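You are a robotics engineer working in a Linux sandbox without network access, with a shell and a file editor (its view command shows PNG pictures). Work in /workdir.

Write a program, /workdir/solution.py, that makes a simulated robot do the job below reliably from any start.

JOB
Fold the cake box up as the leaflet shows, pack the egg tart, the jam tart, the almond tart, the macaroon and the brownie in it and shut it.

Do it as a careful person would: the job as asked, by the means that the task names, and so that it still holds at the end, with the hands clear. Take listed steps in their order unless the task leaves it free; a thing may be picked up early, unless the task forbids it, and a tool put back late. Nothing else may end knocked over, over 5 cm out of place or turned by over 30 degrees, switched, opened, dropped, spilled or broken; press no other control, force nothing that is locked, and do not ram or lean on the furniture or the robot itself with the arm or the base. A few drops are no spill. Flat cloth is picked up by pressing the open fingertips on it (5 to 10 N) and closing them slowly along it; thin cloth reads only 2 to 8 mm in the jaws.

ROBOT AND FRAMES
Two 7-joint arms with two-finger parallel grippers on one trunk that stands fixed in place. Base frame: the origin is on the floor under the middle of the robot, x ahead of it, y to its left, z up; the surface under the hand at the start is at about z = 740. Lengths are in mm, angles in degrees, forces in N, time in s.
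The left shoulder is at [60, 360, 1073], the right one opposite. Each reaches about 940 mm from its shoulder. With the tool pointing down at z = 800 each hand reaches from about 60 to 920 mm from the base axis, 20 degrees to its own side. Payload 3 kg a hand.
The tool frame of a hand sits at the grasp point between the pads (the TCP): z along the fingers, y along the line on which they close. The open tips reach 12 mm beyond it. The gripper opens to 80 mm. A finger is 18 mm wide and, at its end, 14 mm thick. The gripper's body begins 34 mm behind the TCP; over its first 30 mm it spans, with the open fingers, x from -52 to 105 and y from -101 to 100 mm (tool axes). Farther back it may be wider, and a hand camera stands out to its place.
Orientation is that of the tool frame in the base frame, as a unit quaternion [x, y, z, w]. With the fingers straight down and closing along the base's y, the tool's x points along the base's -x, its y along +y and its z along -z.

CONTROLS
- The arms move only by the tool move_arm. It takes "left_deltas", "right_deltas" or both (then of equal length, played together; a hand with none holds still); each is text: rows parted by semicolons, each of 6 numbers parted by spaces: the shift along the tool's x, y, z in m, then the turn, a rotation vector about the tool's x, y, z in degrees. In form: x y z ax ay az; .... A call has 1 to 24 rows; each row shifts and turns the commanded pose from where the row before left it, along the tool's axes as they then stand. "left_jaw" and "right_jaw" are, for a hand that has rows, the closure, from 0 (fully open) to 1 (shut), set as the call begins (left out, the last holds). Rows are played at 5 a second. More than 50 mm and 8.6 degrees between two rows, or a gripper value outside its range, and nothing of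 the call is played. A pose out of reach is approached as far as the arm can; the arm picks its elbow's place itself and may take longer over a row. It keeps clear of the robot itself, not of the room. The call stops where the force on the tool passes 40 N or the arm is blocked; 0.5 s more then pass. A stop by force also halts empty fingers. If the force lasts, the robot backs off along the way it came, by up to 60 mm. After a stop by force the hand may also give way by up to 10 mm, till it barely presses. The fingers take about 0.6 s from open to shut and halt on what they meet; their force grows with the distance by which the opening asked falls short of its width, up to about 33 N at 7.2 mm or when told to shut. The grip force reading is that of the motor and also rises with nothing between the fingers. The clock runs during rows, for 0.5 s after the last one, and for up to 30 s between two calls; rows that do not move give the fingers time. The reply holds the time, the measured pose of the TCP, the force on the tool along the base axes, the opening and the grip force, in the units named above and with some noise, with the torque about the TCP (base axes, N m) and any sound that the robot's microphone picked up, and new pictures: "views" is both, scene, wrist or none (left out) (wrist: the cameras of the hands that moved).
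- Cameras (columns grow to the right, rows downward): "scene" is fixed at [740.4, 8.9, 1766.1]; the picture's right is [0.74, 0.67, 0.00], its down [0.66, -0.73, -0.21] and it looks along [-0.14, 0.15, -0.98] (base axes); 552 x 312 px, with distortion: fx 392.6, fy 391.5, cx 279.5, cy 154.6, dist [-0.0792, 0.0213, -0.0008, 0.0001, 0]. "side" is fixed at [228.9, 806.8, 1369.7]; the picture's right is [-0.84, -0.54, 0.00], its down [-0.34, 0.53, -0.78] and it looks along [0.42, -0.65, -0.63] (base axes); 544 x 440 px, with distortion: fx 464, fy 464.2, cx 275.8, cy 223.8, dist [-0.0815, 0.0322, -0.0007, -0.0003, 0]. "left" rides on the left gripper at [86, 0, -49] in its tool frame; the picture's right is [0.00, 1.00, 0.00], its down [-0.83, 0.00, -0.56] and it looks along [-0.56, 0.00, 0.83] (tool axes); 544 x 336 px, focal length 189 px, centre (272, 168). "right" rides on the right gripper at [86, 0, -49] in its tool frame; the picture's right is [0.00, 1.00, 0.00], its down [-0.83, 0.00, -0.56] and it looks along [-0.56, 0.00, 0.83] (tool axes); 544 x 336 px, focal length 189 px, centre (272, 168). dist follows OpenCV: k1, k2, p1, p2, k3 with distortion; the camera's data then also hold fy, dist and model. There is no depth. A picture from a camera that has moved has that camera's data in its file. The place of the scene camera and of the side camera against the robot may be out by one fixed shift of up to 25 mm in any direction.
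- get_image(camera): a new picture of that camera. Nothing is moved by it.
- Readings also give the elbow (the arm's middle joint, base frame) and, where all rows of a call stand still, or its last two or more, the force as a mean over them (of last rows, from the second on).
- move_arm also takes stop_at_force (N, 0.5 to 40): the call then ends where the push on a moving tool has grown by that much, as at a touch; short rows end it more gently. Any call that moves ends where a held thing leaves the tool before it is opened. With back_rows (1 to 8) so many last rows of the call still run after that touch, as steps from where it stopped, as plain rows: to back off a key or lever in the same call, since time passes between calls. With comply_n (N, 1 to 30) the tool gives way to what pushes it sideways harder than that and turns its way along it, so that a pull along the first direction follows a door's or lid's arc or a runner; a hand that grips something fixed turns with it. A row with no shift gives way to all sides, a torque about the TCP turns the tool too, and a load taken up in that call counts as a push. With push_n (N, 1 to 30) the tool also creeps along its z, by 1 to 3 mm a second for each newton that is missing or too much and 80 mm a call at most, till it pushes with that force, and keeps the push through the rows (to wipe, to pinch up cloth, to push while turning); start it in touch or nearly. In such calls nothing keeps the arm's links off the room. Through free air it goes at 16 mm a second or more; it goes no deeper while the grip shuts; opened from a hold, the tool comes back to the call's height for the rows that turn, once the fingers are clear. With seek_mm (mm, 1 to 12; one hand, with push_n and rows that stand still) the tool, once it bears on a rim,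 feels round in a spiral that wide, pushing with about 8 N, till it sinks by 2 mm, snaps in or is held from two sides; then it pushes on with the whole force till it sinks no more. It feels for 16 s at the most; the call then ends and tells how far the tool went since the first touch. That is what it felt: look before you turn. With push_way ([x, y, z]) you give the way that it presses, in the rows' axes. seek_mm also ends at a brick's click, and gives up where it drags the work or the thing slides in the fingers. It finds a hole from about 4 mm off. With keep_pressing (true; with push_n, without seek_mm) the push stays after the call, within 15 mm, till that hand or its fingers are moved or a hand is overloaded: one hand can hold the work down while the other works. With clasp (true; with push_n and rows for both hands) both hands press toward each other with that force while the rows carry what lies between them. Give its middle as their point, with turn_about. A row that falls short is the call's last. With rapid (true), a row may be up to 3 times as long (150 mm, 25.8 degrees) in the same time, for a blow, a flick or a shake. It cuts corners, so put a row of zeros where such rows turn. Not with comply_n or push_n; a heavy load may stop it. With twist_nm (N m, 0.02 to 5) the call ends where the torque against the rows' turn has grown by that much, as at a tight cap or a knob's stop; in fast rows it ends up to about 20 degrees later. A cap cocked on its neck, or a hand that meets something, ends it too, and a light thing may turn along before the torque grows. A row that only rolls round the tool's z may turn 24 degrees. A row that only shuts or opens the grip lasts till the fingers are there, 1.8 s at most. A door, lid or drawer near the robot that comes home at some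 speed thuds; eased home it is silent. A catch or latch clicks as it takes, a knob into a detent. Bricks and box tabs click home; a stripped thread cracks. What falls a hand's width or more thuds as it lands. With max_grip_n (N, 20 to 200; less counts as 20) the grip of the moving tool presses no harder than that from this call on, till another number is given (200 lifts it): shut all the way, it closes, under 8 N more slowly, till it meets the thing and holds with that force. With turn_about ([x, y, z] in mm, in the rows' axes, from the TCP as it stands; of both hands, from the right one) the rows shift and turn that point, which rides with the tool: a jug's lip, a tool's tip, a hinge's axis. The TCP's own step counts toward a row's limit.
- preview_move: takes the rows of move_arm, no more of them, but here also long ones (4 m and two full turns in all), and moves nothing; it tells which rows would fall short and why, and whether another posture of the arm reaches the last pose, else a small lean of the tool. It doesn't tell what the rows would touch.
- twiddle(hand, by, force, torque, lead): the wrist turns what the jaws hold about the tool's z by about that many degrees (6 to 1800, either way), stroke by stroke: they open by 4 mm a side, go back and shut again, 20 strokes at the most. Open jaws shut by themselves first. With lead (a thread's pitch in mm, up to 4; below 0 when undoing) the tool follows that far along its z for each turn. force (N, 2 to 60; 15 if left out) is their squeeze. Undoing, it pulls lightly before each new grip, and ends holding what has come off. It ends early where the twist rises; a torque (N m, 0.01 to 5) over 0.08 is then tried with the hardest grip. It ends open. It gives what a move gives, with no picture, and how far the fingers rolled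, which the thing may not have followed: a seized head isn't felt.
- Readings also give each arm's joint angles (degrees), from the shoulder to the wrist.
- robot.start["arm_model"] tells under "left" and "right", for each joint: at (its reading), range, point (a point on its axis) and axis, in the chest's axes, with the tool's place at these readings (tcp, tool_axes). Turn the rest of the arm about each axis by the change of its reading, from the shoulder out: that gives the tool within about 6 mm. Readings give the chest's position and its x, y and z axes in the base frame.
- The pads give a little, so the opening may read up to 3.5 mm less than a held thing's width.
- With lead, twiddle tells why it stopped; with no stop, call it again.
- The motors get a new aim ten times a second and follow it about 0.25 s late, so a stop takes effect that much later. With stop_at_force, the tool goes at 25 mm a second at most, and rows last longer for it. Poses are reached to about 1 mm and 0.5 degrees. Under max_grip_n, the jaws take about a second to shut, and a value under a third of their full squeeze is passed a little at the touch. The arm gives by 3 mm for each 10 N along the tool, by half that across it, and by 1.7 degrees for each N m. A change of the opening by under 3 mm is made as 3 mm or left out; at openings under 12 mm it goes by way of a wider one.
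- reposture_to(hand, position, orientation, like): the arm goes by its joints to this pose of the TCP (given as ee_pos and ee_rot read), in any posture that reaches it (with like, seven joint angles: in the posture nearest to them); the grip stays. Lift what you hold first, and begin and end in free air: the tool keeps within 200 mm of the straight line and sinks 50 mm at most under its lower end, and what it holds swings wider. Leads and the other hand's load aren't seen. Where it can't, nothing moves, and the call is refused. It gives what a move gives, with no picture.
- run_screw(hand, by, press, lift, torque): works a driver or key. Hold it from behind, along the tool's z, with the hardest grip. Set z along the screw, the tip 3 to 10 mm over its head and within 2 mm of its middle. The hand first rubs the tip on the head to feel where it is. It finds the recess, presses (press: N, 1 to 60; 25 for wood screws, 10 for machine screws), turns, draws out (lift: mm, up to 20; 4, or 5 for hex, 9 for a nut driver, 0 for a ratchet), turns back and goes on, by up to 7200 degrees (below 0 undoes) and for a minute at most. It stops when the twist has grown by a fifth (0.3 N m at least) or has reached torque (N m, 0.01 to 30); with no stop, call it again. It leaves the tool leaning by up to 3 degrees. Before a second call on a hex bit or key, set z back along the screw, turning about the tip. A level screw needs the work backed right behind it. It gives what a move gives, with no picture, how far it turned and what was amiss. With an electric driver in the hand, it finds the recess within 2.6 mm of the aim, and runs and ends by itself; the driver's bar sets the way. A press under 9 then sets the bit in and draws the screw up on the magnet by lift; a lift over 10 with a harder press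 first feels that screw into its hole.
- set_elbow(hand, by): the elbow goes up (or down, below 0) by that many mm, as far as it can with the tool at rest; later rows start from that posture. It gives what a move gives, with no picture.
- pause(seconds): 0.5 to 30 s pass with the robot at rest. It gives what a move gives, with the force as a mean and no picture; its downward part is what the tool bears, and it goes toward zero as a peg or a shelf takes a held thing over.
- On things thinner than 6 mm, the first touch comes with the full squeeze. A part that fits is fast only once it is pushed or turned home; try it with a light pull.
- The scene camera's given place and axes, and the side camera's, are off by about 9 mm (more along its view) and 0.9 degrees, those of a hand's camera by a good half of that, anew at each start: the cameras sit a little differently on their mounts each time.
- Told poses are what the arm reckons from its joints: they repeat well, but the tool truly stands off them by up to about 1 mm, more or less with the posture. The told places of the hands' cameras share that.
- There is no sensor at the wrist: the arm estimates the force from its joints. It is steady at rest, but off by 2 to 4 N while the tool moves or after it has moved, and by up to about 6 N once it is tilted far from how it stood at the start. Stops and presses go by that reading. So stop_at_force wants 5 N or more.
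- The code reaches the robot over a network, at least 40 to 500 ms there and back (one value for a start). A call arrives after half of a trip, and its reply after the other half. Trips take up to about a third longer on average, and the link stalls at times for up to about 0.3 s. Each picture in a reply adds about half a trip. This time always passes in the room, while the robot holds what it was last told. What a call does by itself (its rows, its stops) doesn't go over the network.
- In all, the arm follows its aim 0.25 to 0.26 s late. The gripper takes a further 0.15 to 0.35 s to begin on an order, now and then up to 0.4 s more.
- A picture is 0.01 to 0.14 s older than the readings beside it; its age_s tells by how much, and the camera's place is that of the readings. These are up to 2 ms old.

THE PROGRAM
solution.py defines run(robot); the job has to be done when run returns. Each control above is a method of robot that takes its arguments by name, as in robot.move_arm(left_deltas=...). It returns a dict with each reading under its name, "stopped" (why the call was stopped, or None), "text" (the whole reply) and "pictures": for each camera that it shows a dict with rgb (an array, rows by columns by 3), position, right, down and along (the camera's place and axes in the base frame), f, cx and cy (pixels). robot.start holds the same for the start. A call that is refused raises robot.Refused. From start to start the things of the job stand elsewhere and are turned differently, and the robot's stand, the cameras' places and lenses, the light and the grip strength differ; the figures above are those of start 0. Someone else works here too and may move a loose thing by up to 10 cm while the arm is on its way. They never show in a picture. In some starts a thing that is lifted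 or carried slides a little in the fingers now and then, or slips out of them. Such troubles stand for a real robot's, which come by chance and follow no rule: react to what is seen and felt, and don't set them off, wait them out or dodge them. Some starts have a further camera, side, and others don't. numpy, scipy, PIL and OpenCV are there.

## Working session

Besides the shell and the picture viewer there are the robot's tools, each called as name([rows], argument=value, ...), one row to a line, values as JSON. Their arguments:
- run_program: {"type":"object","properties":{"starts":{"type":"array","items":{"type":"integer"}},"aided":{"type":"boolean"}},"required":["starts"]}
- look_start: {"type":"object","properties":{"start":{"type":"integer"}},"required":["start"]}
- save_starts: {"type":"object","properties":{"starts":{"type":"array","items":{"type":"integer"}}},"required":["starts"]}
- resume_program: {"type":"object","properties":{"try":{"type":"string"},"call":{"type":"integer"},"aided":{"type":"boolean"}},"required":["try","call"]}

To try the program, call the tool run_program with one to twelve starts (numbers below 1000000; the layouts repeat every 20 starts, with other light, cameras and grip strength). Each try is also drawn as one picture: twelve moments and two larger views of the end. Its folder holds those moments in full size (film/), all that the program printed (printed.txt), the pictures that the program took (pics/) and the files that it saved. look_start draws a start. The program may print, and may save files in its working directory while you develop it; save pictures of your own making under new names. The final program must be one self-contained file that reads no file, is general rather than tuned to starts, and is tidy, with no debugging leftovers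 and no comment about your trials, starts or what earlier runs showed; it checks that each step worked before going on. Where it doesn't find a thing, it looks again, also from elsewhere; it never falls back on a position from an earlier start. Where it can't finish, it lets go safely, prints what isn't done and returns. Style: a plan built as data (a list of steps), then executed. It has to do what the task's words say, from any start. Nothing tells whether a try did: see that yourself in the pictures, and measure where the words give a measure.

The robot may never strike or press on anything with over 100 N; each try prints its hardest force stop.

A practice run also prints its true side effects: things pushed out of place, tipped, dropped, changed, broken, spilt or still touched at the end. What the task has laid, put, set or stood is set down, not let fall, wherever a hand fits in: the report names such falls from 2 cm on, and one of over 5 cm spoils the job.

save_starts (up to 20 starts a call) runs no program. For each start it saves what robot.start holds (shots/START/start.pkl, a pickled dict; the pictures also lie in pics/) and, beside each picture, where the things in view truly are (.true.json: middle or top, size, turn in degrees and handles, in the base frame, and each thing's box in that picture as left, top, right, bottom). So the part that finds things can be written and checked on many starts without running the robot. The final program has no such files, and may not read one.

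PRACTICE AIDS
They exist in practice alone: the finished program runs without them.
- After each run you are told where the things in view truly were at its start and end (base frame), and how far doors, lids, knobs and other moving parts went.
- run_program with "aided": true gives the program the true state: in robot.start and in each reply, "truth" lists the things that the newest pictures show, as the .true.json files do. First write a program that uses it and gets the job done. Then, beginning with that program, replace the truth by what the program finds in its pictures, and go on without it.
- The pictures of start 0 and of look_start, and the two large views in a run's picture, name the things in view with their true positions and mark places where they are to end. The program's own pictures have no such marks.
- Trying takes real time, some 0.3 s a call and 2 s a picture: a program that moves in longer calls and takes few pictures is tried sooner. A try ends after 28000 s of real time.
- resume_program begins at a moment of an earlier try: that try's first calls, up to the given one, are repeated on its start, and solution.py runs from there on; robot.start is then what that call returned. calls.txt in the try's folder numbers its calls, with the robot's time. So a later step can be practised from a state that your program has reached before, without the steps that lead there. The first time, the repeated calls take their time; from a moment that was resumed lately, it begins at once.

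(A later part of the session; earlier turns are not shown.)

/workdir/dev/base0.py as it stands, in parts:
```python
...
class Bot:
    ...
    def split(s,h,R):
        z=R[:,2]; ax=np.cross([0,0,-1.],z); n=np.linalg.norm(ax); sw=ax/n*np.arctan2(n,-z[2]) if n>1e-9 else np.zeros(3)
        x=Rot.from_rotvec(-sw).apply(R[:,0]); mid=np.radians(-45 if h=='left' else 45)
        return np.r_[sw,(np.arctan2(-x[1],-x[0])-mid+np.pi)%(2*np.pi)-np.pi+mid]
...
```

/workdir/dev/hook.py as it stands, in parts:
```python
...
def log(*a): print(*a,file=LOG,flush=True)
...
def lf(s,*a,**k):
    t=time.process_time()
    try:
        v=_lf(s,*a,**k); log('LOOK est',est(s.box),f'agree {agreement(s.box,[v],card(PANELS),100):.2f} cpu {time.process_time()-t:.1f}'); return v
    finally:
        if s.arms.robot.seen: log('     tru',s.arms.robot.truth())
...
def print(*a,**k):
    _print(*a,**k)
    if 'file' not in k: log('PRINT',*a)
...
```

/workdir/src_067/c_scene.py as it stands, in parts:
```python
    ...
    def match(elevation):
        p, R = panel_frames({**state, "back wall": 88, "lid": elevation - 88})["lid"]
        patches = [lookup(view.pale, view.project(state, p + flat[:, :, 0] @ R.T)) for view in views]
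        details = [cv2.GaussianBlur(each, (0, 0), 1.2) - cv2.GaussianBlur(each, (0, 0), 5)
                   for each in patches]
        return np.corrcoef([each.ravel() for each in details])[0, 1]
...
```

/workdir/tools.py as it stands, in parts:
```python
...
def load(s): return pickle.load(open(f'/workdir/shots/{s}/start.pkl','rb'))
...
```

```bash
cd /workdir && ./lg 071_start13 23 200 | sed -n 18,70p
```

```text
 539 t979 r bear_down:817<swing_lid:1454<shut:1477 n11 p[-12.8 -97. 64. ] F[1.5 -0.4 22.5] o60/0 
[508.0, 113.0, 741.0] 1.0 FW=90 IW=97 LW=90 LS=90 FL=66 RW=92 RS=89 WT=82
 541 t984 l swing_lid:1455<shut:1477 n24 p[-12.2 152. 179.1] F[-0.6 -0.9 -2.2] o0/26 
[508.0, 113.0, 741.0] 1.0 FW=90 IW=97 LW=90 LS=90 LID=8 FL=66 RW=92 RS=89 WT=82
 543 t990 l swing_lid:1455<shut:1477 n20 p[-11.6 75.7 76.3] F[1.8 3.3 0.6] o0/25 
[508.0, 113.0, 741.0] 1.0 BW=90 FW=90 IW=97 LB=90 LW=90 LID=57 FL=66 RB=90 WT=82
 545 t993 l swing_lid:1457<shut:1477 n13 p[-11.2 73.9 78.1] F[2.3 -0.1 2.6] o0/26 
[508.0, 113.0, 741.0] 1.0 BW=90 FW=90 IW=97 LB=90 LW=90 LID=59 FL=66 RB=90 WT=82
 547 t996 l swing_lid:1458<shut:1477 n4 p[-11.6 74.3 78. ] F[1.9 -0.3 0.2] o80/0 
[508.0, 113.0, 741.0] 1.0 BW=90 FW=90 IW=97 LB=90 LW=90 LID=63 FL=66 RB=90 WT=82
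 549 t998 l swing_lid:1459<shut:1477 n7 p[-11.2 65.7 70.8] F[-0.1 0.5 -0.7] o80/0 
[508.0, 113.0, 741.0] 1.0 BW=90 FW=90 IW=97 LB=90 LW=90 LID=65 FL=66 RB=90 WT=82
 551 t1000 r swing_lid:1460<shut:1477 n3 p[-12.2 -96.5 67.7] F[2.8 0.6 -2. ] o60/0 
[508.0, 113.0, 741.0] 1.0 BW=90 FW=89 IW=97 LB=90 LW=90 LID=66 FL=66 RB=90 WT=82
 553 t1001 r swing_lid:1461<shut:1477 n4 p[-12.2 -159.5 97.4] F[1.4 2.7 -2.3] o60/0 
[508.0, 113.0, 741.0] 1.0 BW=90 FW=89 IW=97 LB=90 LW=90 LID=65 FL=66 RB=90 WT=82
 555 t1007 r park:806<swing_lid:1462 n24 p[-1.8 -224.7 177.9] F[1.6 1.3 -0.9] o60/0 
 556 t1009 r park:806<swing_lid:1462 n4 p[0.5 -235.1 189.6] F[1. 1.6 0.7] o60/0 
 557 t1010 l shut:1481 n4 p[-11.1 62.2 66.8] F[0.2 1.3 1.9] o80/0 
[508.0, 112.0, 741.0] 1.0 BW=90 LB=90 LW=90 LS=90 LID=73 FL=66 RB=90 RW=92 RS=89
 559 t1012 r tuck_flap:1466<shut:1483 n4 p[-0.9 -184.1 76. ] F[0.6 0.3 -0.7] o0/27 
[508.0, 112.0, 741.0] 1.0 BW=90 FW=89 LB=90 LW=90 LID=73 FL=66 RB=90 WT=82
 561 t1014 r tuck_flap:1467<shut:1483 n2 p[-0.8 -126. 84.6] F[2.2 1.3 0.2] o0/28 
[508.0, 112.0, 741.0] 1.0 BW=90 FW=89 IW=97 LB=90 LW=90 LID=73 FL=66 RB=90 WT=82
 563 t1016 r tuck_flap:1468<shut:1483 n10 p[-0.4 -90.2 72.7] F[2.1 -3. 0.8] o0/28 
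[508.0, 112.0, 741.0] 1.0 BW=88 FW=89 IW=97 LB=90 LW=90 LID=75 FL=104 RB=90 WT=82
 565 t1019 l tuck_flap:1469<shut:1483 n6 p[-11.3 60.5 63.9] F[1.8 3. 3. ] o80/0 
[508.0, 112.0, 741.0] 1.0 BW=86 FW=89 IW=97 LB=90 LW=90 LID=83 FL=104 RB=89 WT=82
 567 t1020 r tuck_flap:1470<shut:1483 n4 p[-0.7 -104. 73.5] F[1.8 2. -1.2] o0/27 
[508.0, 111.0, 741.0] 1.0 BW=87 FW=89 IW=97 LB=90 LW=90 LID=83 FL=91 RB=89 WT=82
 569 t1022 r tuck_flap:1471<shut:1483 n3 p[-1.3 -184.3 96.5] F[2.3 1.5 -0.9] o0/27 
[508.0, 110.0, 741.0] 1.0 BW=86 LB=89 LW=90 LS=90 LID=83 FL=91 RB=89 RW=92 WT=82
 571 t1025 l shut:1484 n12 p[-11.3 55.2 56.6] F[-0.1 -0.4 3.4] o80/0 
[508.0, 110.0, 741.0] 1.0 BW=88 LB=90 LW=90 LS=90 LID=94 RB=90 RW=92 WT=82
 573 t1028 l shut:1485 n6 p[-11.3 61.1 115.2] F[1. -0.3 -0.3] o80/0 
[508.0, 110.0, 741.0] 1.0 BW=88 FW=90 IW=97 LB=90 LID=94 FL=86 RB=90 WT=82
 575 t1029 r park:806<shut:1486 n4 p[-0.5 -236.2 189.7] F[1.4 1.2 0.1] o0/27 
 576 t1031 l measure_lid:1493<shut:1487 n5 p[-11.5 60.9 269.4] F[2.1 -0.4 0.9] o80/0 
[508.0, 110.0, 741.0] 1.0 BW=88 FW=90 IW=97 LB=90 LID=94 FL=86 RB=90 WT=82
 578 t1032 l picture:889<measure_lid:1494 n1 p[-44.2 55.4 268.7] F[0.9 0.4 0.7] o80/0 
 579 t1032 pic left picture:891<measure_lid:1494<shut:1487
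 580 t1034 l picture:889<measure_lid:1494 n4 p[-45.6 -55.2 271.1] F[0.4 1. -0.5] o80/0 
 581 t1034 pic left picture:891<measure_lid:1494<shut:1487
LID elevation 182.0 tru [508.0, 110.0, 741.0] 1.0 FW=90 IW=97 LW=90 LS=90 LID=94 FL=86 RW=92 WT=82
 582 t1038 l measure_lid:1501<shut:1487 n10 p[1.2 233.2 269.6] F[0.2 0.4 0.5] o80/0 
[508.0, 110.0, 741.0] 1.0 BW=88 FW=90 IW=97 LB=90 LID=94 FL=86 RB=90 WT=82
 584 t1042 l park:806<measure_lid:1502 n14 p[0.8 232. 189.1] F[0.8 -1.4 0.2] o80/0 
PRINT done, calls 584
```

```bash
cd /workdir && ls runs/071_start13 runs/071_start13/pics | head -30; python3 - <<'EOF'
import json,glob
for f in sorted(glob.glob('/workdir/runs/071_start13/pics/*.json'))[:2]:
    print(f, list(json.load(open(f)).keys()))
EOF
./lg 067_start14 10 190 | head -120
```

```text
runs/071_start13:
calls.txt
film
film.png
log.txt
pics
printed.txt
solution.py
states.pkl

runs/071_start13/pics:
579_right.json
579_right.png
586_scene.json
586_scene.png
588_scene.json
588_scene.png
593_scene.json
593_scene.png
595_scene.json
595_scene.png
597_scene.json
597_scene.png
599_scene.json
599_scene.png
601_scene.json
601_scene.png
603_scene.json
603_scene.png
605_scene.json
/workdir/runs/071_start13/pics/579_right.json ['position', 'right', 'down', 'along', 'f', 'cx', 'cy', 'age_s']
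/workdir/runs/071_start13/pics/586_scene.json ['position', 'right', 'down', 'along', 'f', 'cx', 'cy', 'fy', 'dist', 'model', 'age_s']
STEP 10 call 228 t446 fold up the front wall
 229 t451 l pinch:813<raise_front:1170 n15 p[-86.3 49.6 83.5] F[0.6 -0.5 -1. ] o54/0 
 230 t452 l pinch:814<raise_front:1170 n4 p[-86.4 34.3 40.7] F[1. 0.1 0.8] o54/0 
 231 t454 l pinch:816<raise_front:1170 n4 p[-86.2 34.2 40.7] F[1. -0.1 0.6] o3/34 
 232 t455 l heave:828<slide:841<raise_front:1171 n1 p[-86.2 34.1 41.6] F[1.1 0.2 0.4] o3/34 
 233 t456 l slide:844<raise_front:1171 n2 p[-86.2 34.9 41.7] F[0.8 -0.1 -0.9] o3/34 
 234 t460 l heave:828<raise_front:1172 n11 p[-86.2 34.1 106.2] F[1.2 0.8 -1.9] o3/34 
 235 t465 r raise_front:1173 n24 p[-56.8 -226.9 120.9] F[0.8 0.8 1.5] o0/27 
 236 t466 r raise_front:1173 n4 p[-61.9 -225.5 63.1] F[0.1 0.9 -0.7] o0/26 
 237 t469 r raise_front:1174 n7 p[-61.6 -189.6 27.2] F[0.6 0.2 -0.4] o0/27 
 238 t472 l set_down:834<heave:827<raise_front:1175 n13 p[-85.9 34.8 41.7] F[-0.5 0.1 1.3] o3/34 
 239 t473 l heave:828<raise_front:1175 n1 p[-85.2 34. 40.5] F[-3.1 -0.4 15.2] o3/34 
 240 t477 r raise_front:1176 n18 p[-61.9 -110.4 89.5] F[0.5 -1.1 -1. ] o0/26 
 241 t482 r raise_front:1180 n20 p[-43.3 -58.5 66.3] F[-2.7 0.4 5. ] o0/27 
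 242 t484 r raise_front:1180 n5 p[-42.8 -58.3 66.2] F[-0.4 0.7 4.6] o0/27 right hand out of reach, approached as far as the arm can: row 5 (row 5: the arm would meet the other arm; short by 
PRINT Could not fold up the front wall: the right arm stopped: out of reach
 243 t485 r release:871<let_go:856 n1 p[-42.8 -58.4 66.2] F[-0.5 0.6 4.5] o0/26 
 244 t487 r release:872<let_go:856 n6 p[-42.2 -104. 119. ] F[1.4 1.3 -1. ] o0/26 
 245 t493 r park:794<let_go:856 n24 p[-2. -225.9 183.5] F[0.7 -0.3 -0.2] o0/26 
 246 t494 r park:794<let_go:856 n2 p[1.4 -235.6 188.1] F[0. 0.7 -1.2] o0/26 
 247 t495 l heave:828<release:861<let_go:856 n1 p[-86.7 34.3 41.2] F[-0.3 0.1 0.4] o3/34 
 248 t496 l unpinch:848<release:863<let_go:856 n1 p[-86.6 34.4 41.3] F[-0.4 0.1 0.6] o40/0 
 249 t497 l unpinch:849<release:863<let_go:856 n3 p[-86.9 55.2 96.9] F[1.1 -0.4 -0.1] o40/0 
 250 t500 l park:794<let_go:856 n8 p[0.7 235.5 189. ] F[0.1 -0.8 -0.5] o40/0 
 251 t503 l picture:877<look:889 n14 p[-43.7 -0.7 164.5] F[1.2 1.3 -0.7] o40/0 
 252 t503 pic left picture:879<look:889<look_at_front:1198
LOOK est [562.2, 128.0] -0.4 FW=50 IW=15 LB=89 LF=80 LS=83 RB=89 RF=81 RS=79 WT=53 agree 0.80 cpu 0.1
 tru [562.0, 128.0, 742.0] 0.0 FW=50 IW=2 LB=90 LF=84 LS=81 RB=90 RF=81 RS=80 WT=43
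 253 t507 l pinch:813<raise_front:1170 n15 p[-86.7 50.3 84.1] F[1.1 0.1 -1.1] o54/0 
 254 t509 l pinch:814<raise_front:1170 n4 p[-87.5 35.2 41.1] F[0.3 -0.3 -0.8] o54/0 
 255 t511 l pinch:816<raise_front:1170 n4 p[-87.6 35.3 41.4] F[0.4 -0.4 -0.9] o3/34 
 256 t512 l heave:828<slide:841<raise_front:1171 n1 p[-87. 35.4 42.7] F[0.2 -1. -1.6] o3/34 
 257 t513 l slide:844<raise_front:1171 n1 p[-86.6 35.1 42.7] F[0.3 -1. -1.6] o3/33 
 258 t516 l heave:828<raise_front:1172 n11 p[-86.8 35.1 107.2] F[1.2 0.4 -1.9] o3/34 
 259 t521 r raise_front:1173 n24 p[-55.4 -227.4 123.3] F[2.2 0.5 -0.2] o0/27 
 260 t523 r raise_front:1173 n5 p[-61.6 -226.9 62.9] F[0.5 0.6 0.2] o0/26 
 261 t525 r raise_front:1174 n7 p[-61.8 -191. 27.4] F[1.3 0.1 0.9] o0/27 
 262 t528 l set_down:834<heave:827<raise_front:1175 n13 p[-86.5 34.9 42.5] F[-0.7 1.1 -0.6] o3/34 
 263 t529 l heave:828<raise_front:1175 n1 p[-86.3 34.8 41.3] F[-3.4 1.5 13.3] o3/34 
 264 t534 r raise_front:1176 n18 p[-62.4 -111.6 89.4] F[1. 0.2 -0.3] o0/27 
 265 t538 r raise_front:1180 n20 p[-44.1 -59.8 65.5] F[-2.6 0.7 4.4] o0/26 
 266 t541 r raise_front:1180 n5 p[-37.8 -58.1 60.3] F[0.2 4.4 15.9] o0/27 
 267 t543 r raise_front:1185 n9 p[-41.2 -97.4 99.3] F[0.8 1.1 0.8] o0/26 
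 268 t545 r raise_front:1187 n6 p[-40.3 -167.1 129.5] F[0.5 1.4 0.1] o0/26 
 269 t551 r park:794<raise_front:1188 n24 p[-4.9 -227. 183.8] F[0.7 0.4 -0.7] o0/27 
 270 t552 r park:794<raise_front:1188 n3 p[0.2 -235.5 190.7] F[1. 1.7 -0.5] o0/26 
 271 t554 l unpinch:848<raise_front:1189 n1 p[-86.1 35. 41. ] F[-0.3 1.7 -0.8] o40/0 
 272 t555 l unpinch:849<raise_front:1189 n3 p[-86.4 56.1 92.3] F[0.5 -0.8 -0.3] o40/0 
 273 t559 l picture:877<look:889 n15 p[-45.1 0.7 165.8] F[0.4 2. -1.2] o40/0 
 274 t559 pic left picture:879<look:889<look_at_front:1198
LOOK est [561.4, 127.0] -1.0 FW=50 IW=15 LB=89 LF=80 LS=84 RB=89 RF=81 RS=79 WT=53 agree 0.82 cpu 0.1
 tru [562.0, 127.0, 742.0] 0.0 FW=51 IW=2 LB=90 LF=84 LS=81 RB=90 RF=81 RS=80 WT=49
FLAT 0.27
STEP 11 call 274 t559 slide the tray next to the pastries
 275 t563 l pinch:813<move_to_pastries:1207 n15 p[-86.6 49.4 82.8] F[0.4 -1.1 -0.1] o54/0 
 276 t564 l pinch:814<move_to_pastries:1207 n4 p[-86.5 34. 40.9] F[0.7 0. 0.3] o54/0 
 277 t567 l pinch:816<move_to_pastries:1207 n4 p[-86.6 34. 41.1] F[0.5 -0.2 0.3] o3/34 
 278 t568 l heave:828<slide:841<move_to_pastries:1208 n1 p[-86.3 34. 41.7] F[0.8 0.1 -0.2] o3/34 
 279 t569 l slide:844<move_to_pastries:1208 n2 p[-86.3 34.7 41.5] F[1. 0.7 -0.9] o3/34 
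 280 t570 l unpinch:848<move_to_pastries:1209 n1 p[-86.4 34.7 41.6] F[0.6 0.1 -0.8] o40/0 
 281 t572 l unpinch:849<move_to_pastries:1209 n3 p[-86.2 55. 97.9] F[1.1 -0.2 -1. ] o40/0 
 282 t576 l picture:877<look:889 n15 p[-45.1 -0.1 165.1] F[0.4 1.5 -1.1] o40/0 
 283 t576 pic left picture:879<look:889<look_at_front:1198
LOOK est [562.1, 109.4] -0.5 FW=50 IW=15 LB=90 LF=80 LS=83 RB=89 RF=81 RS=78 WT=53 agree 0.79 cpu 0.1
 tru [562.0, 109.0, 742.0] 0.0 FW=50 IW=2 LB=90 LF=84 LS=81 RB=90 RF=81 RS=80 WT=49
STEP 12 call 283 t576 lock the inner wall's tabs
 284 t580 l pinch:813<lock_front:1218 n16 p[-86.5 84.3 80.2] F[0.6 0.4 0.3] o54/0 
 285 t581 l pinch:814<lock_front:1218 n4 p[-87.3 61.4 41.7] F[-0.1 0.3 1. ] o54/0 
 286 t584 l pinch:816<lock_front:1218 n4 p[-87.2 61.7 41.5] F[0.2 -0.2 1.2] o3/34 
 287 t584 l heave:828<lock_front:1219 n1 p[-87. 61.6 41.4] F[-3.5 -0.4 18. ] o3/34 
 288 t588 r lock_front:1221 n13 p[-0.9 -153.3 131.6] F[0.8 -1.3 0. ] o54/0 
 289 t589 r lock_front:1222 n3 p[-0.6 -153.2 98.3] F[1.3 -1. 1.2] o54/0 
 290 t594 r lock_front:1223 n20 p[-0.1 -77.1 61.2] F[-0.3 -3.6 4.2] o54/0 
 291 t596 r lock_front:1227 n5 p[0.2 -73.1 59.2] F[-3.8 -15.6 24.8] o44/0 
 292 t597 r lock_front:1227 n3 p[1.4 -71.7 59.7] F[2.7 -1.4 4.3] o42/1 STOP stopped in row 3 (right hand): the force on the tool passed its limit at 43 N (t
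PRINT Could not lock the inner wall's tabs: the right arm stopped: stopped in row 3 (right hand): the force on the tool passed its limit at 43 N (the readings are from after the stop); the c
 293 t599 r release:871<let_go:856 n1 p[1.3 -72. 59.8] F[0.5 -1.3 2.1] o62/0 
 294 t601 r release:872<let_go:856 n6 p[0.9 -73.5 128.2] F[0.9 -1.2 -0.8] o62/0 
 295 t604 r park:794<let_go:856 n14 p[-0.4 -234.8 189.8] F[-0.6 0.6 -0.5] o62/0 
 296 t605 l heave:828<release:861<let_go:856 n1 p[-85.7 63.1 46.3] F[0.3 0.5 -0.2] o3/34 
 297 t606 l unpinch:848<release:863<let_go:856 n1 p[-85.7 63. 46.7] F[-0. 0.4 -0.1] o40/0 
 298 t608 l unpinch:849<release:863<let_go:856 n3 p[-86.2 92.2 98.6] F[2.1 -0.2 -1.6] o40/0 
 299 t610 l park:794<let_go:856 n7 p[1. 235.3 196.1] F[0.2 -0.1 -0.9] o40/0 
 300 t613 l picture:877<look:889 n14 p[-44.8 0. 164.8] F[0.5 0.8 -0.7] o40/0 
 301 t613 pic left picture:879<look:889<look_at_front:1198
LOOK est [562.3, 109.1] -1.2 FW=50 IW=15 LB=89 LF=80 LS=84 RB=89 RF=81 RS=79 WT=53 agree 0.82 cpu 0.1
 tru [563.0, 109.0, 742.0] 0.0 FW=51 IW=2 LB=90 LF=84 LS=81 RB=90 RF=81 RS=80 WT=49
 302 t618 l pinch:813<lock_front:1218 n16 p[-86. 84.4 79.9] F[0.5 0.8 -0.4] o54/0 
 303 t619 l pinch:814<lock_front:1218 n4 p[-86.1 61.9 40.3] F[0.9 0.4 0.7] o54/0 
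 304 t622 l pinch:816<lock_front:1218 n4 p[-86.1 62.1 40.5] F[0.7 0.5 0.7] o3/34 
 305 t622 l heave:828<lock_front:1219 n1 p[-85.9 62.1 40.5] F[-2.5 -0.3 17.9] o3/34 
 306 t626 r lock_front:1221 n13 p[0.1 -153.7 131.6] F[1.8 -0.5 -0.9] o54/0 
 307 t627 r lock_front:1222 n3 p[-0.5 -153.9 98.4] F[1.5 -0.7 2.4] o54/0 
 308 t632 r lock_front:1223 n20 p[0.3 -77.9 61.1] F[0.2 -2.3 4.7] o54/0 
 309 t634 r lock_front:1227 n5 p[0.8 -73.2 59.1] F[-4.5 -12.7 24.5] o44/0 
 310 t635 r lock_front:1227 n3 p[2.1 -71.9 59.6] F[1.3 -2.3 5.3] o41/2 STOP stopped in row 3 (right hand): the force on the tool passed its limit at 43 N (t
PRINT Could not lock the inner wall's tabs: the right arm stopped: stopped in row 3 (right hand): the force on the tool passed its limit at 43 N (the readings are from after the stop); the c
 311 t637 r release:871<let_go:856 n1 p[2.1 -72.1 60.3] F[0.1 -1.5 1.1] o61/0 
 312 t639 r release:872<let_go:856 n6 p[1. -73.8 128.6] F[1. 0.4 -1.9] o62/0 
 313 t643 r park:794<let_go:856 n14 p[-0.4 -234.5 190. ] F[-0.1 0.8 -0.2] o62/0 
 314 t644 l heave:828<release:861<let_go:856 n1 p[-85.2 63. 45.3] F[0.7 0.8 -0.6] o3/34 
 315 t645 l unpinch:848<release:863<let_go:856 n1 p[-84.7 62.7 45.8] F[0.7 0.4 0.3] o40/0 
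 316 t646 l unpinch:849<release:863<let_go:856 n3 p[-85.7 92.5 98.4] F[0.4 -1. -0.7] o40/0 
 317 t648 l park:794<let_go:856 n7 p[1.3 235.5 195.7] F[1.8 0.1 0.2] o40/0 
 318 t652 l picture:877<look:889 n14 p[-43.8 -0.4 165.4] F[0.9 1.6 0.7] o40/0 
 319 t652 pic left picture:879<look:889<look_at_front:1198
LOOK est [564.0, 108.4] -1.8 FW=50 IW=15 LB=90 LF=80 LS=84 RB=90 RF=81 RS=79 WT=53 agree 0.82 cpu 0.1
 tru [565.0, 108.0, 742.0] -1.0 FW=51 IW=2 LB=90 LF=84 LS=81 RB=90 RF=81 RS=80 WT=50
 320 t656 l pinch:813<lock_front:1218 n16 p[-87.4 84.2 79.2] F[0.6 -0.2 -1.2] o54/0 
 321 t658 l pinch:814<lock_front:1218 n4 p[-86.9 61.3 40.7] F[1.5 2.2 0.4] o54/0 
 322 t660 l pinch:816<lock_front:1218 n4 p[-86.8 61.6 40.9] F[1.1 2.1 0. ] o3/34 
 323 t661 l heave:828<lock_front:1219 n1 p[-86.5 61.6 40.8] F[-2.1 1.4 18.1] o3/34 
 324 t664 r lock_front:1221 n13 p[0.7 -154.4 131.2] F[-0.3 -1.3 -0.4] o55/0 
 325 t666 r lock_front:1222 n3 p[-0. -153.7 98.1] F[0.7 -0.7 1.7] o54/0 
 326 t670 r lock_front:1223 n20 p[1. -77.6 60.7] F[0.1 -1.7 4.6] o54/0 
 327 t672 r lock_front:1227 n5 p[1.5 -73.6 58.9] F[-5. -14.6 24.7] o44/0 
 328 t674 r lock_front:1227 n3 p[3. -72. 59.2] F[3.2 -0.4 2.7] o42/2 STOP stopped in row 3 (right hand): the force on the tool passed its limit at 42 N (t
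PRINT Could not lock the inner wall's tabs: the right arm stopped: stopped in row 3 (right hand): the force on the tool passed its limit at 42 N (the readings are from after the stop); the c
 329 t676 r release:871<let_go:856 n1 p[2.9 -72.2 60.1] F[2.7 -0.6 1.9] o61/0 
 330 t678 r release:872<let_go:856 n6 p[1.4 -74. 127.4] F[0.8 0. -1.7] o62/0 
```

View /workdir/runs/071_start13/film.png

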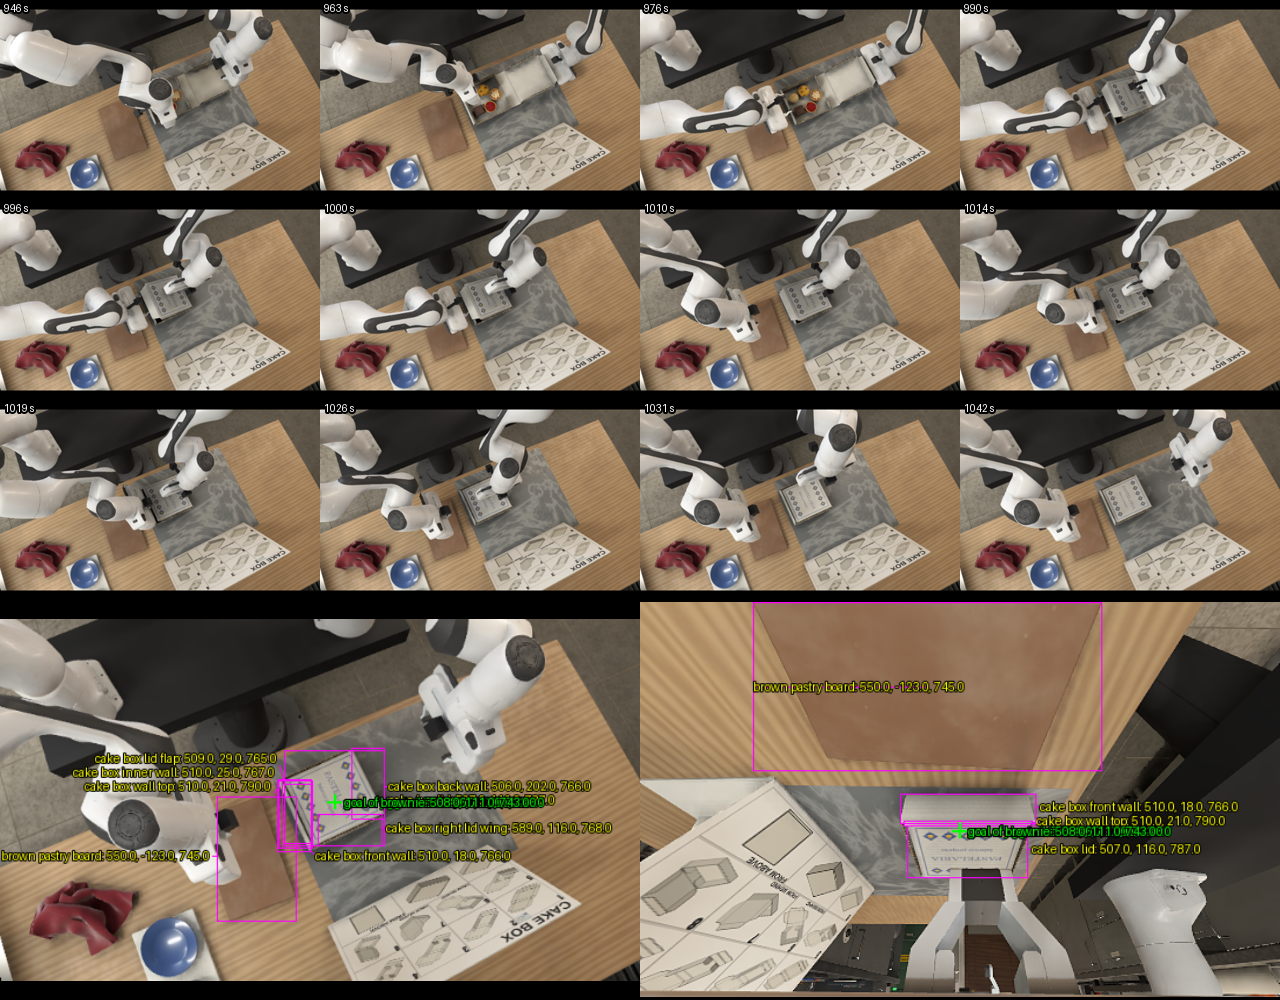

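```bash
cd /workdir && cat > tmp/fr.py <<'EOF'
import re,glob,sys
for d in sorted(sum([glob.glob(f'/workdir/runs/{r}_start*') for r in sys.argv[1:]],[])):
    L=open(d+'/log.txt').read().split('\n'); step=None; rf=[];lf=[];tru=None;before=None;last=None
    for l in L:
        m=re.match(r'STEP (\d+)',l)
        if m: step=int(m.group(1))
        if l.strip().startswith('tru'):
            last=l
            if step==10: tru=l
            if step is not None and step<10: before=l
        F=re.search(r' F\[([^\]]*)\]',l)
        if F and ' r ' in l:
            f=[float(x) for x in F.group(1).split()]
            if step==10 and re.search(r' r raise_front:\d+ n(20|5|4) ',l) and 'travel' not in l: rf.append(round(f[2]))
            if step==12 and re.search(r' r lock_front',l): lf.append(round(f[2]))
    g=lambda t:' '.join(re.findall(r'(?:LS|RS|LF|RF|FW|WT|IW)=-?\d+',t or ''))
    print(d.split('/')[-1],'|',g(before),'|',rf,g(tru),'|',lf[2:12])
EOF
python3 tmp/fr.py 063 066 067; ls runs/067_start14/pics | head -60 | tr '\n' ' '
```

```text
063_start11 | LF=83 LS=83 RF=83 RS=80 | [6, 7, 4] FW=50 IW=14 LF=83 LS=83 RF=83 RS=80 WT=52 | [8, 18, 3, 7, 6, 9, 6, 2, 12, 2]
063_start2 | LF=84 LS=84 RF=82 RS=80 | [5, 6, 5] FW=50 IW=16 LF=84 LS=84 RF=82 RS=81 WT=52 | [7, 15, 2, 4, 4, 5, 5, 1, 13, 0]
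063_start4 | LF=82 LS=83 RF=81 RS=80 | [6, 7, 5] FW=50 IW=16 LF=83 LS=83 RF=81 RS=80 WT=52 | [9, 21, 25, 0, 3, 3, 4, 0, 4, 4]
063_start5 | LF=83 LS=83 RF=81 RS=80 | [5, 5, 4] FW=50 IW=13 LF=83 LS=83 RF=81 RS=80 WT=51 | [11, 22, 30, 6, 3, 7, 5, 1, 15, 2]
066_start0 | LF=84 LS=81 RF=81 RS=80 | [6, 4, 5] FW=50 IW=15 LF=84 LS=81 RF=81 RS=81 WT=51 | [8, 17, 3, 4, 4, 7, 5, 1, 14, 0]
066_start1 | LF=83 LS=80 RF=80 RS=79 | [5, 6, 4] FW=50 IW=20 LF=84 LS=80 RF=81 RS=80 WT=48 | [8, 19, 24, 4, 3, 7, 6, 0, 6, 6]
066_start3 | LF=85 LS=84 RF=82 RS=80 | [2, 3, 0] FW=50 IW=16 LF=85 LS=84 RF=83 RS=80 WT=50 | [7, 18, 3, 4, 2, 1, 4, 3, 1, 11]
066_start6 | LF=81 LS=84 RF=82 RS=80 | [7, 7, 7] FW=50 IW=14 LF=82 LS=84 RF=82 RS=80 WT=51 | [12, 24, 2, 5, 8, 9, 6, -1, 12, 2]
066_start7 | LF=83 LS=83 RF=79 RS=80 | [5, 7, 4] FW=50 IW=15 LF=83 LS=83 RF=79 RS=80 WT=51 | [11, 23, 0, 5, 2, 6, 4, -1, 13, 1]
066_start8 | LF=83 LS=81 RF=82 RS=80 | [4, 4, 2] FW=50 IW=15 LF=83 LS=81 RF=82 RS=80 WT=51 | [6, 16, 2, 6, 3, 3, 3, -2, 12, 0]
067_start10 | LF=83 LS=83 RF=81 RS=80 | [2, 5, 2] FW=50 IW=18 LF=83 LS=83 RF=81 RS=80 WT=51 | [13, 23, 25, 2, 2, 4, 2, -2, 9, 9]
067_start11 | LF=83 LS=81 RF=81 RS=80 | [5, 7, 4] FW=50 IW=20 LF=84 LS=81 RF=81 RS=80 WT=51 | [12, 21, 18, 4, 5, 6, 4, 0, 12, 2]
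067_start12 | LF=82 LS=77 RF=80 RS=79 | [7, 6, 6] FW=49 IW=18 LF=83 LS=77 RF=80 RS=80 WT=51 | [14, 25, 31, 28, 1, 4, 2, 5, 6, 1]
067_start13 | LF=82 LS=84 RF=82 RS=80 | [6, 7, 4] FW=50 IW=16 LF=82 LS=84 RF=82 RS=80 WT=52 | [13, 24, 5, 3, 6, 5, 8, 6, 3, 12]
067_start14 | LF=83 LS=81 RF=81 RS=80 | [5, 5, 4, 16] FW=51 IW=2 LF=84 LS=81 RF=81 RS=80 WT=49 | [25, 4, 2, 5, 24, 5, 2, 5, 25, 3]
067_start9 | LF=83 LS=83 RF=80 RS=80 | [8, 7, 5] FW=50 IW=24 LF=84 LS=83 RF=81 RS=80 WT=46 | [2, 4, 2, 3, 6, 6, 5, 0, 10, 0]
000_left.json 000_left.png 000_right.json 000_right.png 000_scene.json 000_scene.png 000_side.json 000_side.png 001_left.json 001_left.png 005_left.json 005_left.png 008_left.json 008_left.png 010_left.json 010_left.png 015_right.json 015_right.png 018_right.json 018_right.png 020_right.json 020_right.png 030_left.json 030_left.png 038_left.json 038_left.png 079_left.json 079_left.png 081_left.json 081_left.png 091_left.json 091_left.png 128_left.json 128_left.png 131_left.json 131_left.png 144_left.json 144_left.png 146_left.json 146_left.png 162_left.json 162_left.png 164_left.json 164_left.png 180_left.json 180_left.png 183_left.json 183_left.png 199_left.json 199_left.png 201_left.json 201_left.png 215_left.json 215_left.png 217_left.json 217_left.png 232_left.json 232_left.png 234_left.json 234_left.png 
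```

```bash
cd /workdir && ls runs/067_start14/pics | tail -n +60 | grep png | tr '\n' ' '; grep -n "lock_front" runs/067_start12/log.txt | sed 's/ q\[[^]]*\]//; s/  */ /g' | cut -c1-150 | head -14;  grep -n "raise_front" runs/067_start12/log.txt | sed 's/ q\[[^]]*\]//; s/  */ /g' | cut -c1-150 | sed -n 10,18p; grep -n "raise_front" runs/067_start13/log.txt | sed 's/ q\[[^]]*\]//; s/  */ /g' | cut -c1-150 | sed -n 10,18p; tail -5 runs/067_start14/printed.txt
```

```text
234_left.png 249_left.png 251_left.png 267_left.png 269_left.png 295_left.png 319_left.png 328_left.png 348_left.png 367_left.png 386_left.png 289: 246 t457 l travel:788<pinch:813<lock_front:1218 n16 p[-86.2 85.3 80. ] F[ 0.8 1.3 -1. ] o54/0 
290: 247 t458 l pinch:814<lock_front:1218 n4 p[-86.1 63.1 41.6] F[0.7 1.7 0.4] o54/0 
291: 248 t461 l pinch:816<lock_front:1218 n4 p[-86.3 63.1 41.5] F[0.7 2.6 2.6] o3/28 
292: 249 t461 l heave:828<lock_front:1219 n1 p[-86.2 63.1 41.5] F[-1.8 1.2 23.1] o3/28 
293: 250 t465 r travel:788<lock_front:1221 n14 p[ 0.1 -154. 131.2] F[2.4 0.1 2. ] o54/0 
294: 251 t466 r lock_front:1222 n3 p[ -0.2 -153.7 97.4] F[1.7 0.2 1.3] o54/0 
295: 252 t470 r lock_front:1223 n20 p[ 0.4 -77. 61.7] F[ 2. -1.5 5.2] o54/0 
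296: 253 t472 r lock_front:1227 n5 p[ 0.8 -70.6 54.9] F[ 0.2 -6.8 13.8] o46/0 
297: 254 t473 r lock_front:1227 n3 p[ 1.3 -70.8 52.7] F[-2.7 -6.6 25.2] o45/10 
298: 255 t475 r lock_front:1227 n3 p[ 1.4 -73.2 48.9] F[-5.1 -8.4 31.4] o40/8 
299: 256 t477 r lock_front:1227 n2 p[ 1.5 -76.2 43.9] F[-2.1 -3.8 28.3] o34/11 
300: 257 t478 r lock_front:1227 n2 p[ 0.4 -81.5 26.9] F[1.8 0.2 0.7] o24/2 STOP stopped in row 2 (right hand): the held thing left the tool; the comma
301: 258 t479 r lock_front:1227 n1 p[ 1.1 -80.8 26.5] F[ 0.7 -0.5 3.9] o24/3 
302: 259 t481 r lock_front:1227 n2 p[ 0.2 -83.5 26. ] F[0.6 1.4 1.8] o18/3 STOP stopped in row 2 (right hand): the held thing left the tool; the comma
258: 222 t405 l set_down:834<heave:827<raise_front:1175 n13 p[-86.2 35.8 42.6] F[-0.3 2.4 3. ] o3/27 
259: 223 t406 l heave:828<raise_front:1175 n1 p[-85.6 35.7 41.1] F[-1.8 0.6 20.4] o3/28 
260: 224 t410 r raise_front:1176 n18 p[ -63.3 -111.7 89.7] F[ 2.4 -3.9 0.9] o0/22 
261: 225 t414 r raise_front:1180 n20 p[-45.6 -59.4 67.3] F[-3.6 -1.9 7.1] o0/22 
262: 226 t416 r raise_front:1180 n5 p[-40.3 -57.9 57. ] F[1.8 1.7 6.2] o0/21 
263: 227 t418 r raise_front:1180 n5 p[-36.9 -61.3 43.8] F[1.6 3.5 5.8] o0/22 
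264: 228 t420 r raise_front:1185 n9 p[-41.4 -96.9 99.7] F[ 2.7 -1.3 2.4] o0/22 
265: 229 t422 r raise_front:1187 n6 p[ -40.1 -167.9 129.6] F[ 2.9 -0.5 1.3] o0/22 
266: 230 t427 r travel:788<park:794<raise_front:1188 n24 p[ -4.7 -227.7 184.4] F[ 1.5 -0.7 0. ] o0/22 
286: 248 t490 l set_down:834<heave:827<raise_front:1175 n13 p[-85.9 35.5 41.4] F[0.1 0.7 1.6] o3/35 
287: 249 t491 l heave:828<raise_front:1175 n1 p[-86.1 35.6 40.7] F[-2.5 -2.9 14. ] o3/35 
288: 250 t495 r raise_front:1176 n18 p[ -62.2 -112. 88.6] F[ 2.2 -1.1 -1.6] o0/27 
289: 251 t500 r raise_front:1180 n20 p[-45.5 -59.9 65.7] F[-2.3 -1.2 5.8] o0/28 
290: 252 t502 r raise_front:1180 n5 p[-39.6 -57.8 55.8] F[0.7 3.2 7.2] o0/28 
291: 253 t503 r raise_front:1180 n5 p[-35.6 -61.6 43.4] F[2. 4. 4.2] o0/27 
292: 254 t506 r raise_front:1185 n9 p[-40.4 -97.1 98.3] F[2.3 1.1 0.9] o0/27 
293: 255 t508 r raise_front:1187 n6 p[ -40.5 -166.7 129. ] F[ 1.6 0.7 -1.3] o0/27 
294: 256 t513 r travel:788<park:794<raise_front:1188 n24 p[ -4.1 -227.2 183.7] F[0.8 1.1 0.2] o0/27 
Could not lock the inner wall's tabs: the right arm stopped: stopped in row 3 (right hand): the force on the tool passed its limit at 43 N (the readings are from after the stop); the commanded pose is now the measured one
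Could not lock the inner wall's tabs: the right arm stopped: stopped in row 3 (right hand): the force on the tool passed its limit at 43 N (the readings are from after the stop); the commanded pose is now the measured one
Could not lock the inner wall's tabs: the right arm stopped: stopped in row 3 (right hand): the force on the tool passed its limit at 42 N (the readings are from after the stop); the commanded pose is now the measured one
Could not lock the inner wall's tabs: the right arm stopped: stopped in row 2 (right hand): the force on the tool passed its limit at 43 N (the readings are from after the stop); the commanded pose is now the measured one
FAILED at step 12 call 354
```

```bash
cd /workdir && python3 - <<'EOF'
from PIL import Image
ims=[Image.open(f'/workdir/runs/067_start14/pics/{n}_left.png').crop((120,20,400,260)).resize((700,600),Image.LANCZOS) for n in (295,319)]
W=Image.new('RGB',(1400,600)); [W.paste(i,(700*k,0)) for k,i in enumerate(ims)]; W.save('/workdir/tmp/v.png')
EOF
```

```text
(no output)
```

View /workdir/tmp/v.png

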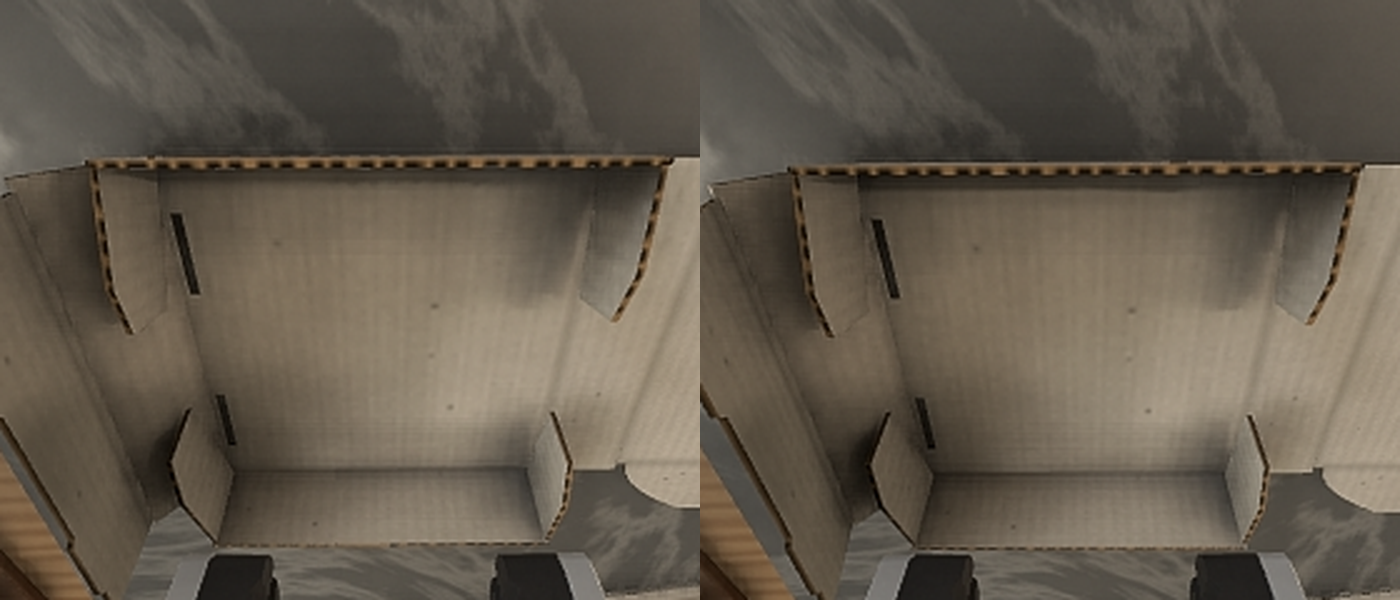

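```bash
cd /workdir && for r in 067_start14 067_start9; do awk '/^STEP/{print substr($0,1,60)} /^LOOK/{print substr($0,1,110)} /^ *tru/{print substr($0,1,110)}' runs/$r/log.txt | sed -n '/STEP 3/,/STEP 10/p' | sed 's/ tilt0//' ; done; ./lg 067_start14 4 170 | sed -n 1,24p
```

```text
STEP 3 call 105 t190 slide the blank back onto the table
LOOK est [562.6, 128.1] -0.6 LS=75 RS=57 agree 0.93 cpu 0.5
     tru [562.0, 127.0, 742.0] 0.0 LS=75 RS=57
STEP 4 call 118 t215 set the right side upright
LOOK est [563.6, 126.3] -1.2 LS=75 RS=74 agree 0.92 cpu 0.5
     tru [563.0, 126.0, 742.0] -1.0 LS=75 RF=-1 RS=74
LOOK est [566.4, 124.5] -1.8 LS=75 RS=80 agree 0.93 cpu 0.5
     tru [566.0, 124.0, 742.0] -1.0 LS=75 RB=-2 RF=-2 RS=80
STEP 5 call 150 t284 set the left side upright
LOOK est [570.1, 124.6] -2.4 LS=86 RS=80 agree 0.60 cpu 0.6
     tru [569.0, 124.0, 742.0] -2.0 LF=-1 LS=80 RB=-2 RF=-2 RS=80
STEP 6 call 166 t318 fold in the left front ear
LOOK est [572.7, 124.2] -2.7 LF=81 LS=86 RS=80 agree 0.67 cpu 0.4
     tru [572.0, 124.0, 742.0] -2.0 LF=84 LS=80 RB=-2 RF=-2 RS=80
STEP 7 call 181 t350 fold in the right front ear
LOOK est [574.0, 125.1] -2.9 LF=80 LS=87 RF=81 RS=81 agree 0.70 cpu 0.4
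     tru [573.0, 125.0, 742.0] -3.0 LF=84 LS=80 RB=-2 RF=81 RS=80
STEP 8 call 196 t381 fold in the right back ear
LOOK est [575.3, 125.2] -3.1 LF=80 LS=86 RB=89 RF=81 RS=81 agree 0.68 cpu 0.4
     tru [574.0, 125.0, 742.0] -3.0 LF=83 LS=80 RB=90 RF=81 RS=80
STEP 9 call 212 t414 fold in the left back ear
LOOK est [577.2, 123.8] -3.7 LB=88 LF=80 LS=87 RB=89 RF=81 RS=80 agree 0.73 cpu 0.4
     tru [576.0, 123.0, 742.0] -3.0 LB=90 LF=83 LS=81 RB=90 RF=81 RS=80
STEP 10 call 228 t446 fold up the front wall
STEP 3 call 99 t173 slide the blank back onto the table
LOOK est [591.1, 267.6] -17.0 LS=75 RS=57 agree 0.95 cpu 0.5
     tru [592.0, 269.0, 742.0] -17.0 LS=75 RS=56
STEP 4 call 112 t197 set the right side upright
LOOK est [592.0, 268.6] -16.4 LS=74 RS=74 agree 0.94 cpu 0.6
     tru [593.0, 269.0, 742.0] -17.0 LS=75 RB=-1 RF=-1 RS=74
LOOK est [591.5, 268.3] -15.8 LS=74 RS=80 agree 0.94 cpu 0.5
     tru [592.0, 269.0, 742.0] -16.0 LS=75 RB=-2 RF=-2 RS=80
STEP 5 call 144 t264 set the left side upright
LOOK est [593.8, 267.8] -15.7 LS=80 RS=80 agree 0.92 cpu 0.5
     tru [594.0, 269.0, 742.0] -16.0 LF=-1 LS=80 RB=-2 RF=-2 RS=80
LOOK est [593.4, 266.9] -15.8 LS=84 RS=79 agree 0.78 cpu 0.5
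     tru [595.0, 267.0, 742.0] -16.0 LF=-5 LS=83 RB=-2 RF=-2 RS=80
STEP 6 call 176 t330 fold in the left front ear
LOOK est [594.7, 267.5] -15.1 LF=84 LS=84 RS=80 agree 0.77 cpu 0.4
     tru [595.0, 268.0, 742.0] -16.0 LF=84 LS=83 RB=-2 RF=-2 RS=80
STEP 7 call 191 t361 fold in the right front ear
LOOK est [595.3, 267.1] -14.7 LF=83 LS=84 RF=81 RS=80 agree 0.80 cpu 0.4
     tru [596.0, 268.0, 742.0] -15.0 LF=84 LS=83 RB=-2 RF=81 RS=80
STEP 8 call 206 t390 fold in the right back ear
LOOK est [595.0, 266.3] -14.4 LF=83 LS=84 RB=90 RF=81 RS=81 agree 0.78 cpu 0.4
     tru [596.0, 267.0, 742.0] -15.0 LF=83 LS=83 RB=90 RF=81 RS=80
STEP 9 call 222 t423 fold in the left back ear
LOOK est [594.1, 267.8] -14.0 LB=89 LF=84 LS=85 RB=90 RF=81 RS=81 agree 0.85 cpu 0.4
     tru [595.0, 269.0, 742.0] -14.0 LB=89 LF=83 LS=83 RB=90 RF=80 RS=80
STEP 10 call 238 t456 fold up the front wall
STEP 4 call 118 t215 set the right side upright
 119 t219 l park:794<bend:1128 n14 p[0.4 235.8 189.8] F[1.1 0.5 -1.3] o72/0 
 120 t221 r pinch:813<bend:1129 n7 p[-86.6 -76.2 81.6] F[0. -0.8 -0.5] o54/0 
 121 t223 r pinch:814<bend:1129<set_side_upright:1140 n4 p[-86.9 -57.4 41.2] F[-0. 0.4 -1. ] o54/0 
 122 t225 r pinch:816<bend:1129<set_side_upright:1140 n4 p[-87.3 -57.2 42. ] F[0.9 1.7 2.8] o3/34 
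 123 t226 r heave:828<bend:1130<set_side_upright:1140 n2 p[-86.9 -57.2 41.9] F[-2.8 -2.3 17.7] o3/34 
 124 t229 l bend:1132<set_side_upright:1140 n10 p[137.5 30. 76.1] F[1. 1.9 0.3] o0/25 
 125 t230 l bend:1133<set_side_upright:1140 n3 p[137.5 30.9 41. ] F[0.8 -0.5 -0.6] o0/25 
 126 t235 l bend:1134<set_side_upright:1140 n22 p[68. 31. 38.8] F[5.4 -0.4 17.8] o0/25 
 127 t238 l bend:1135<set_side_upright:1140 n11 p[112.6 30.6 118.9] F[0.6 -0.3 -0.1] o0/25 
 128 t240 r unpinch:848<bend:1137<set_side_upright:1140 n1 p[-86.8 -56.9 41.4] F[0.8 -0.2 1. ] o40/0 
 129 t242 r unpinch:849<bend:1137<set_side_upright:1140 n3 p[-87.5 -82.7 88.6] F[0.3 0.1 -1.1] o40/0 
 130 t244 r park:794<bend:1138 n7 p[-1.6 -234.5 190.4] F[0.2 0.4 -1.2] o40/0 
 131 t247 l picture:877<look:889 n14 p[-43.3 0.8 164.5] F[1.6 0.4 -0.5] o0/25 
 132 t247 pic left picture:879<look:889<look_at_sides:911
 133 t249 l picture:877<look:889 n3 p[55. -0.7 164. ] F[0.9 0. -1. ] o0/25 
 134 t249 pic left picture:879<look:889<look_at_sides:911
LOOK est [563.6, 126.3] -1.2 LS=75 RS=74 agree 0.92 cpu 0.5
 tru [563.0, 126.0, 742.0] -1.0 LS=75 RF=-1 RS=74
 135 t253 l park:794<bend:1128 n14 p[-0.4 235. 190.8] F[0.2 1.1 -0.5] o0/24 
 136 t255 r pinch:813<bend:1129 n7 p[-85.1 -76.3 81.2] F[-0.5 1. -0.9] o54/0 
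 137 t257 r pinch:814<bend:1129<set_side_upright:1140 n4 p[-85.5 -58.5 39.2] F[1.3 0. -1. ] o54/0 
 138 t259 r pinch:816<bend:1129<set_side_upright:1140 n4 p[-85.2 -58.6 40.4] F[1.2 0.3 0. ] o3/34 
 139 t260 r heave:828<bend:1130<set_side_upright:1140 n2 p[-84.9 -58.5 40.4] F[-3.1 -2.8 15. ] o3/34 
```

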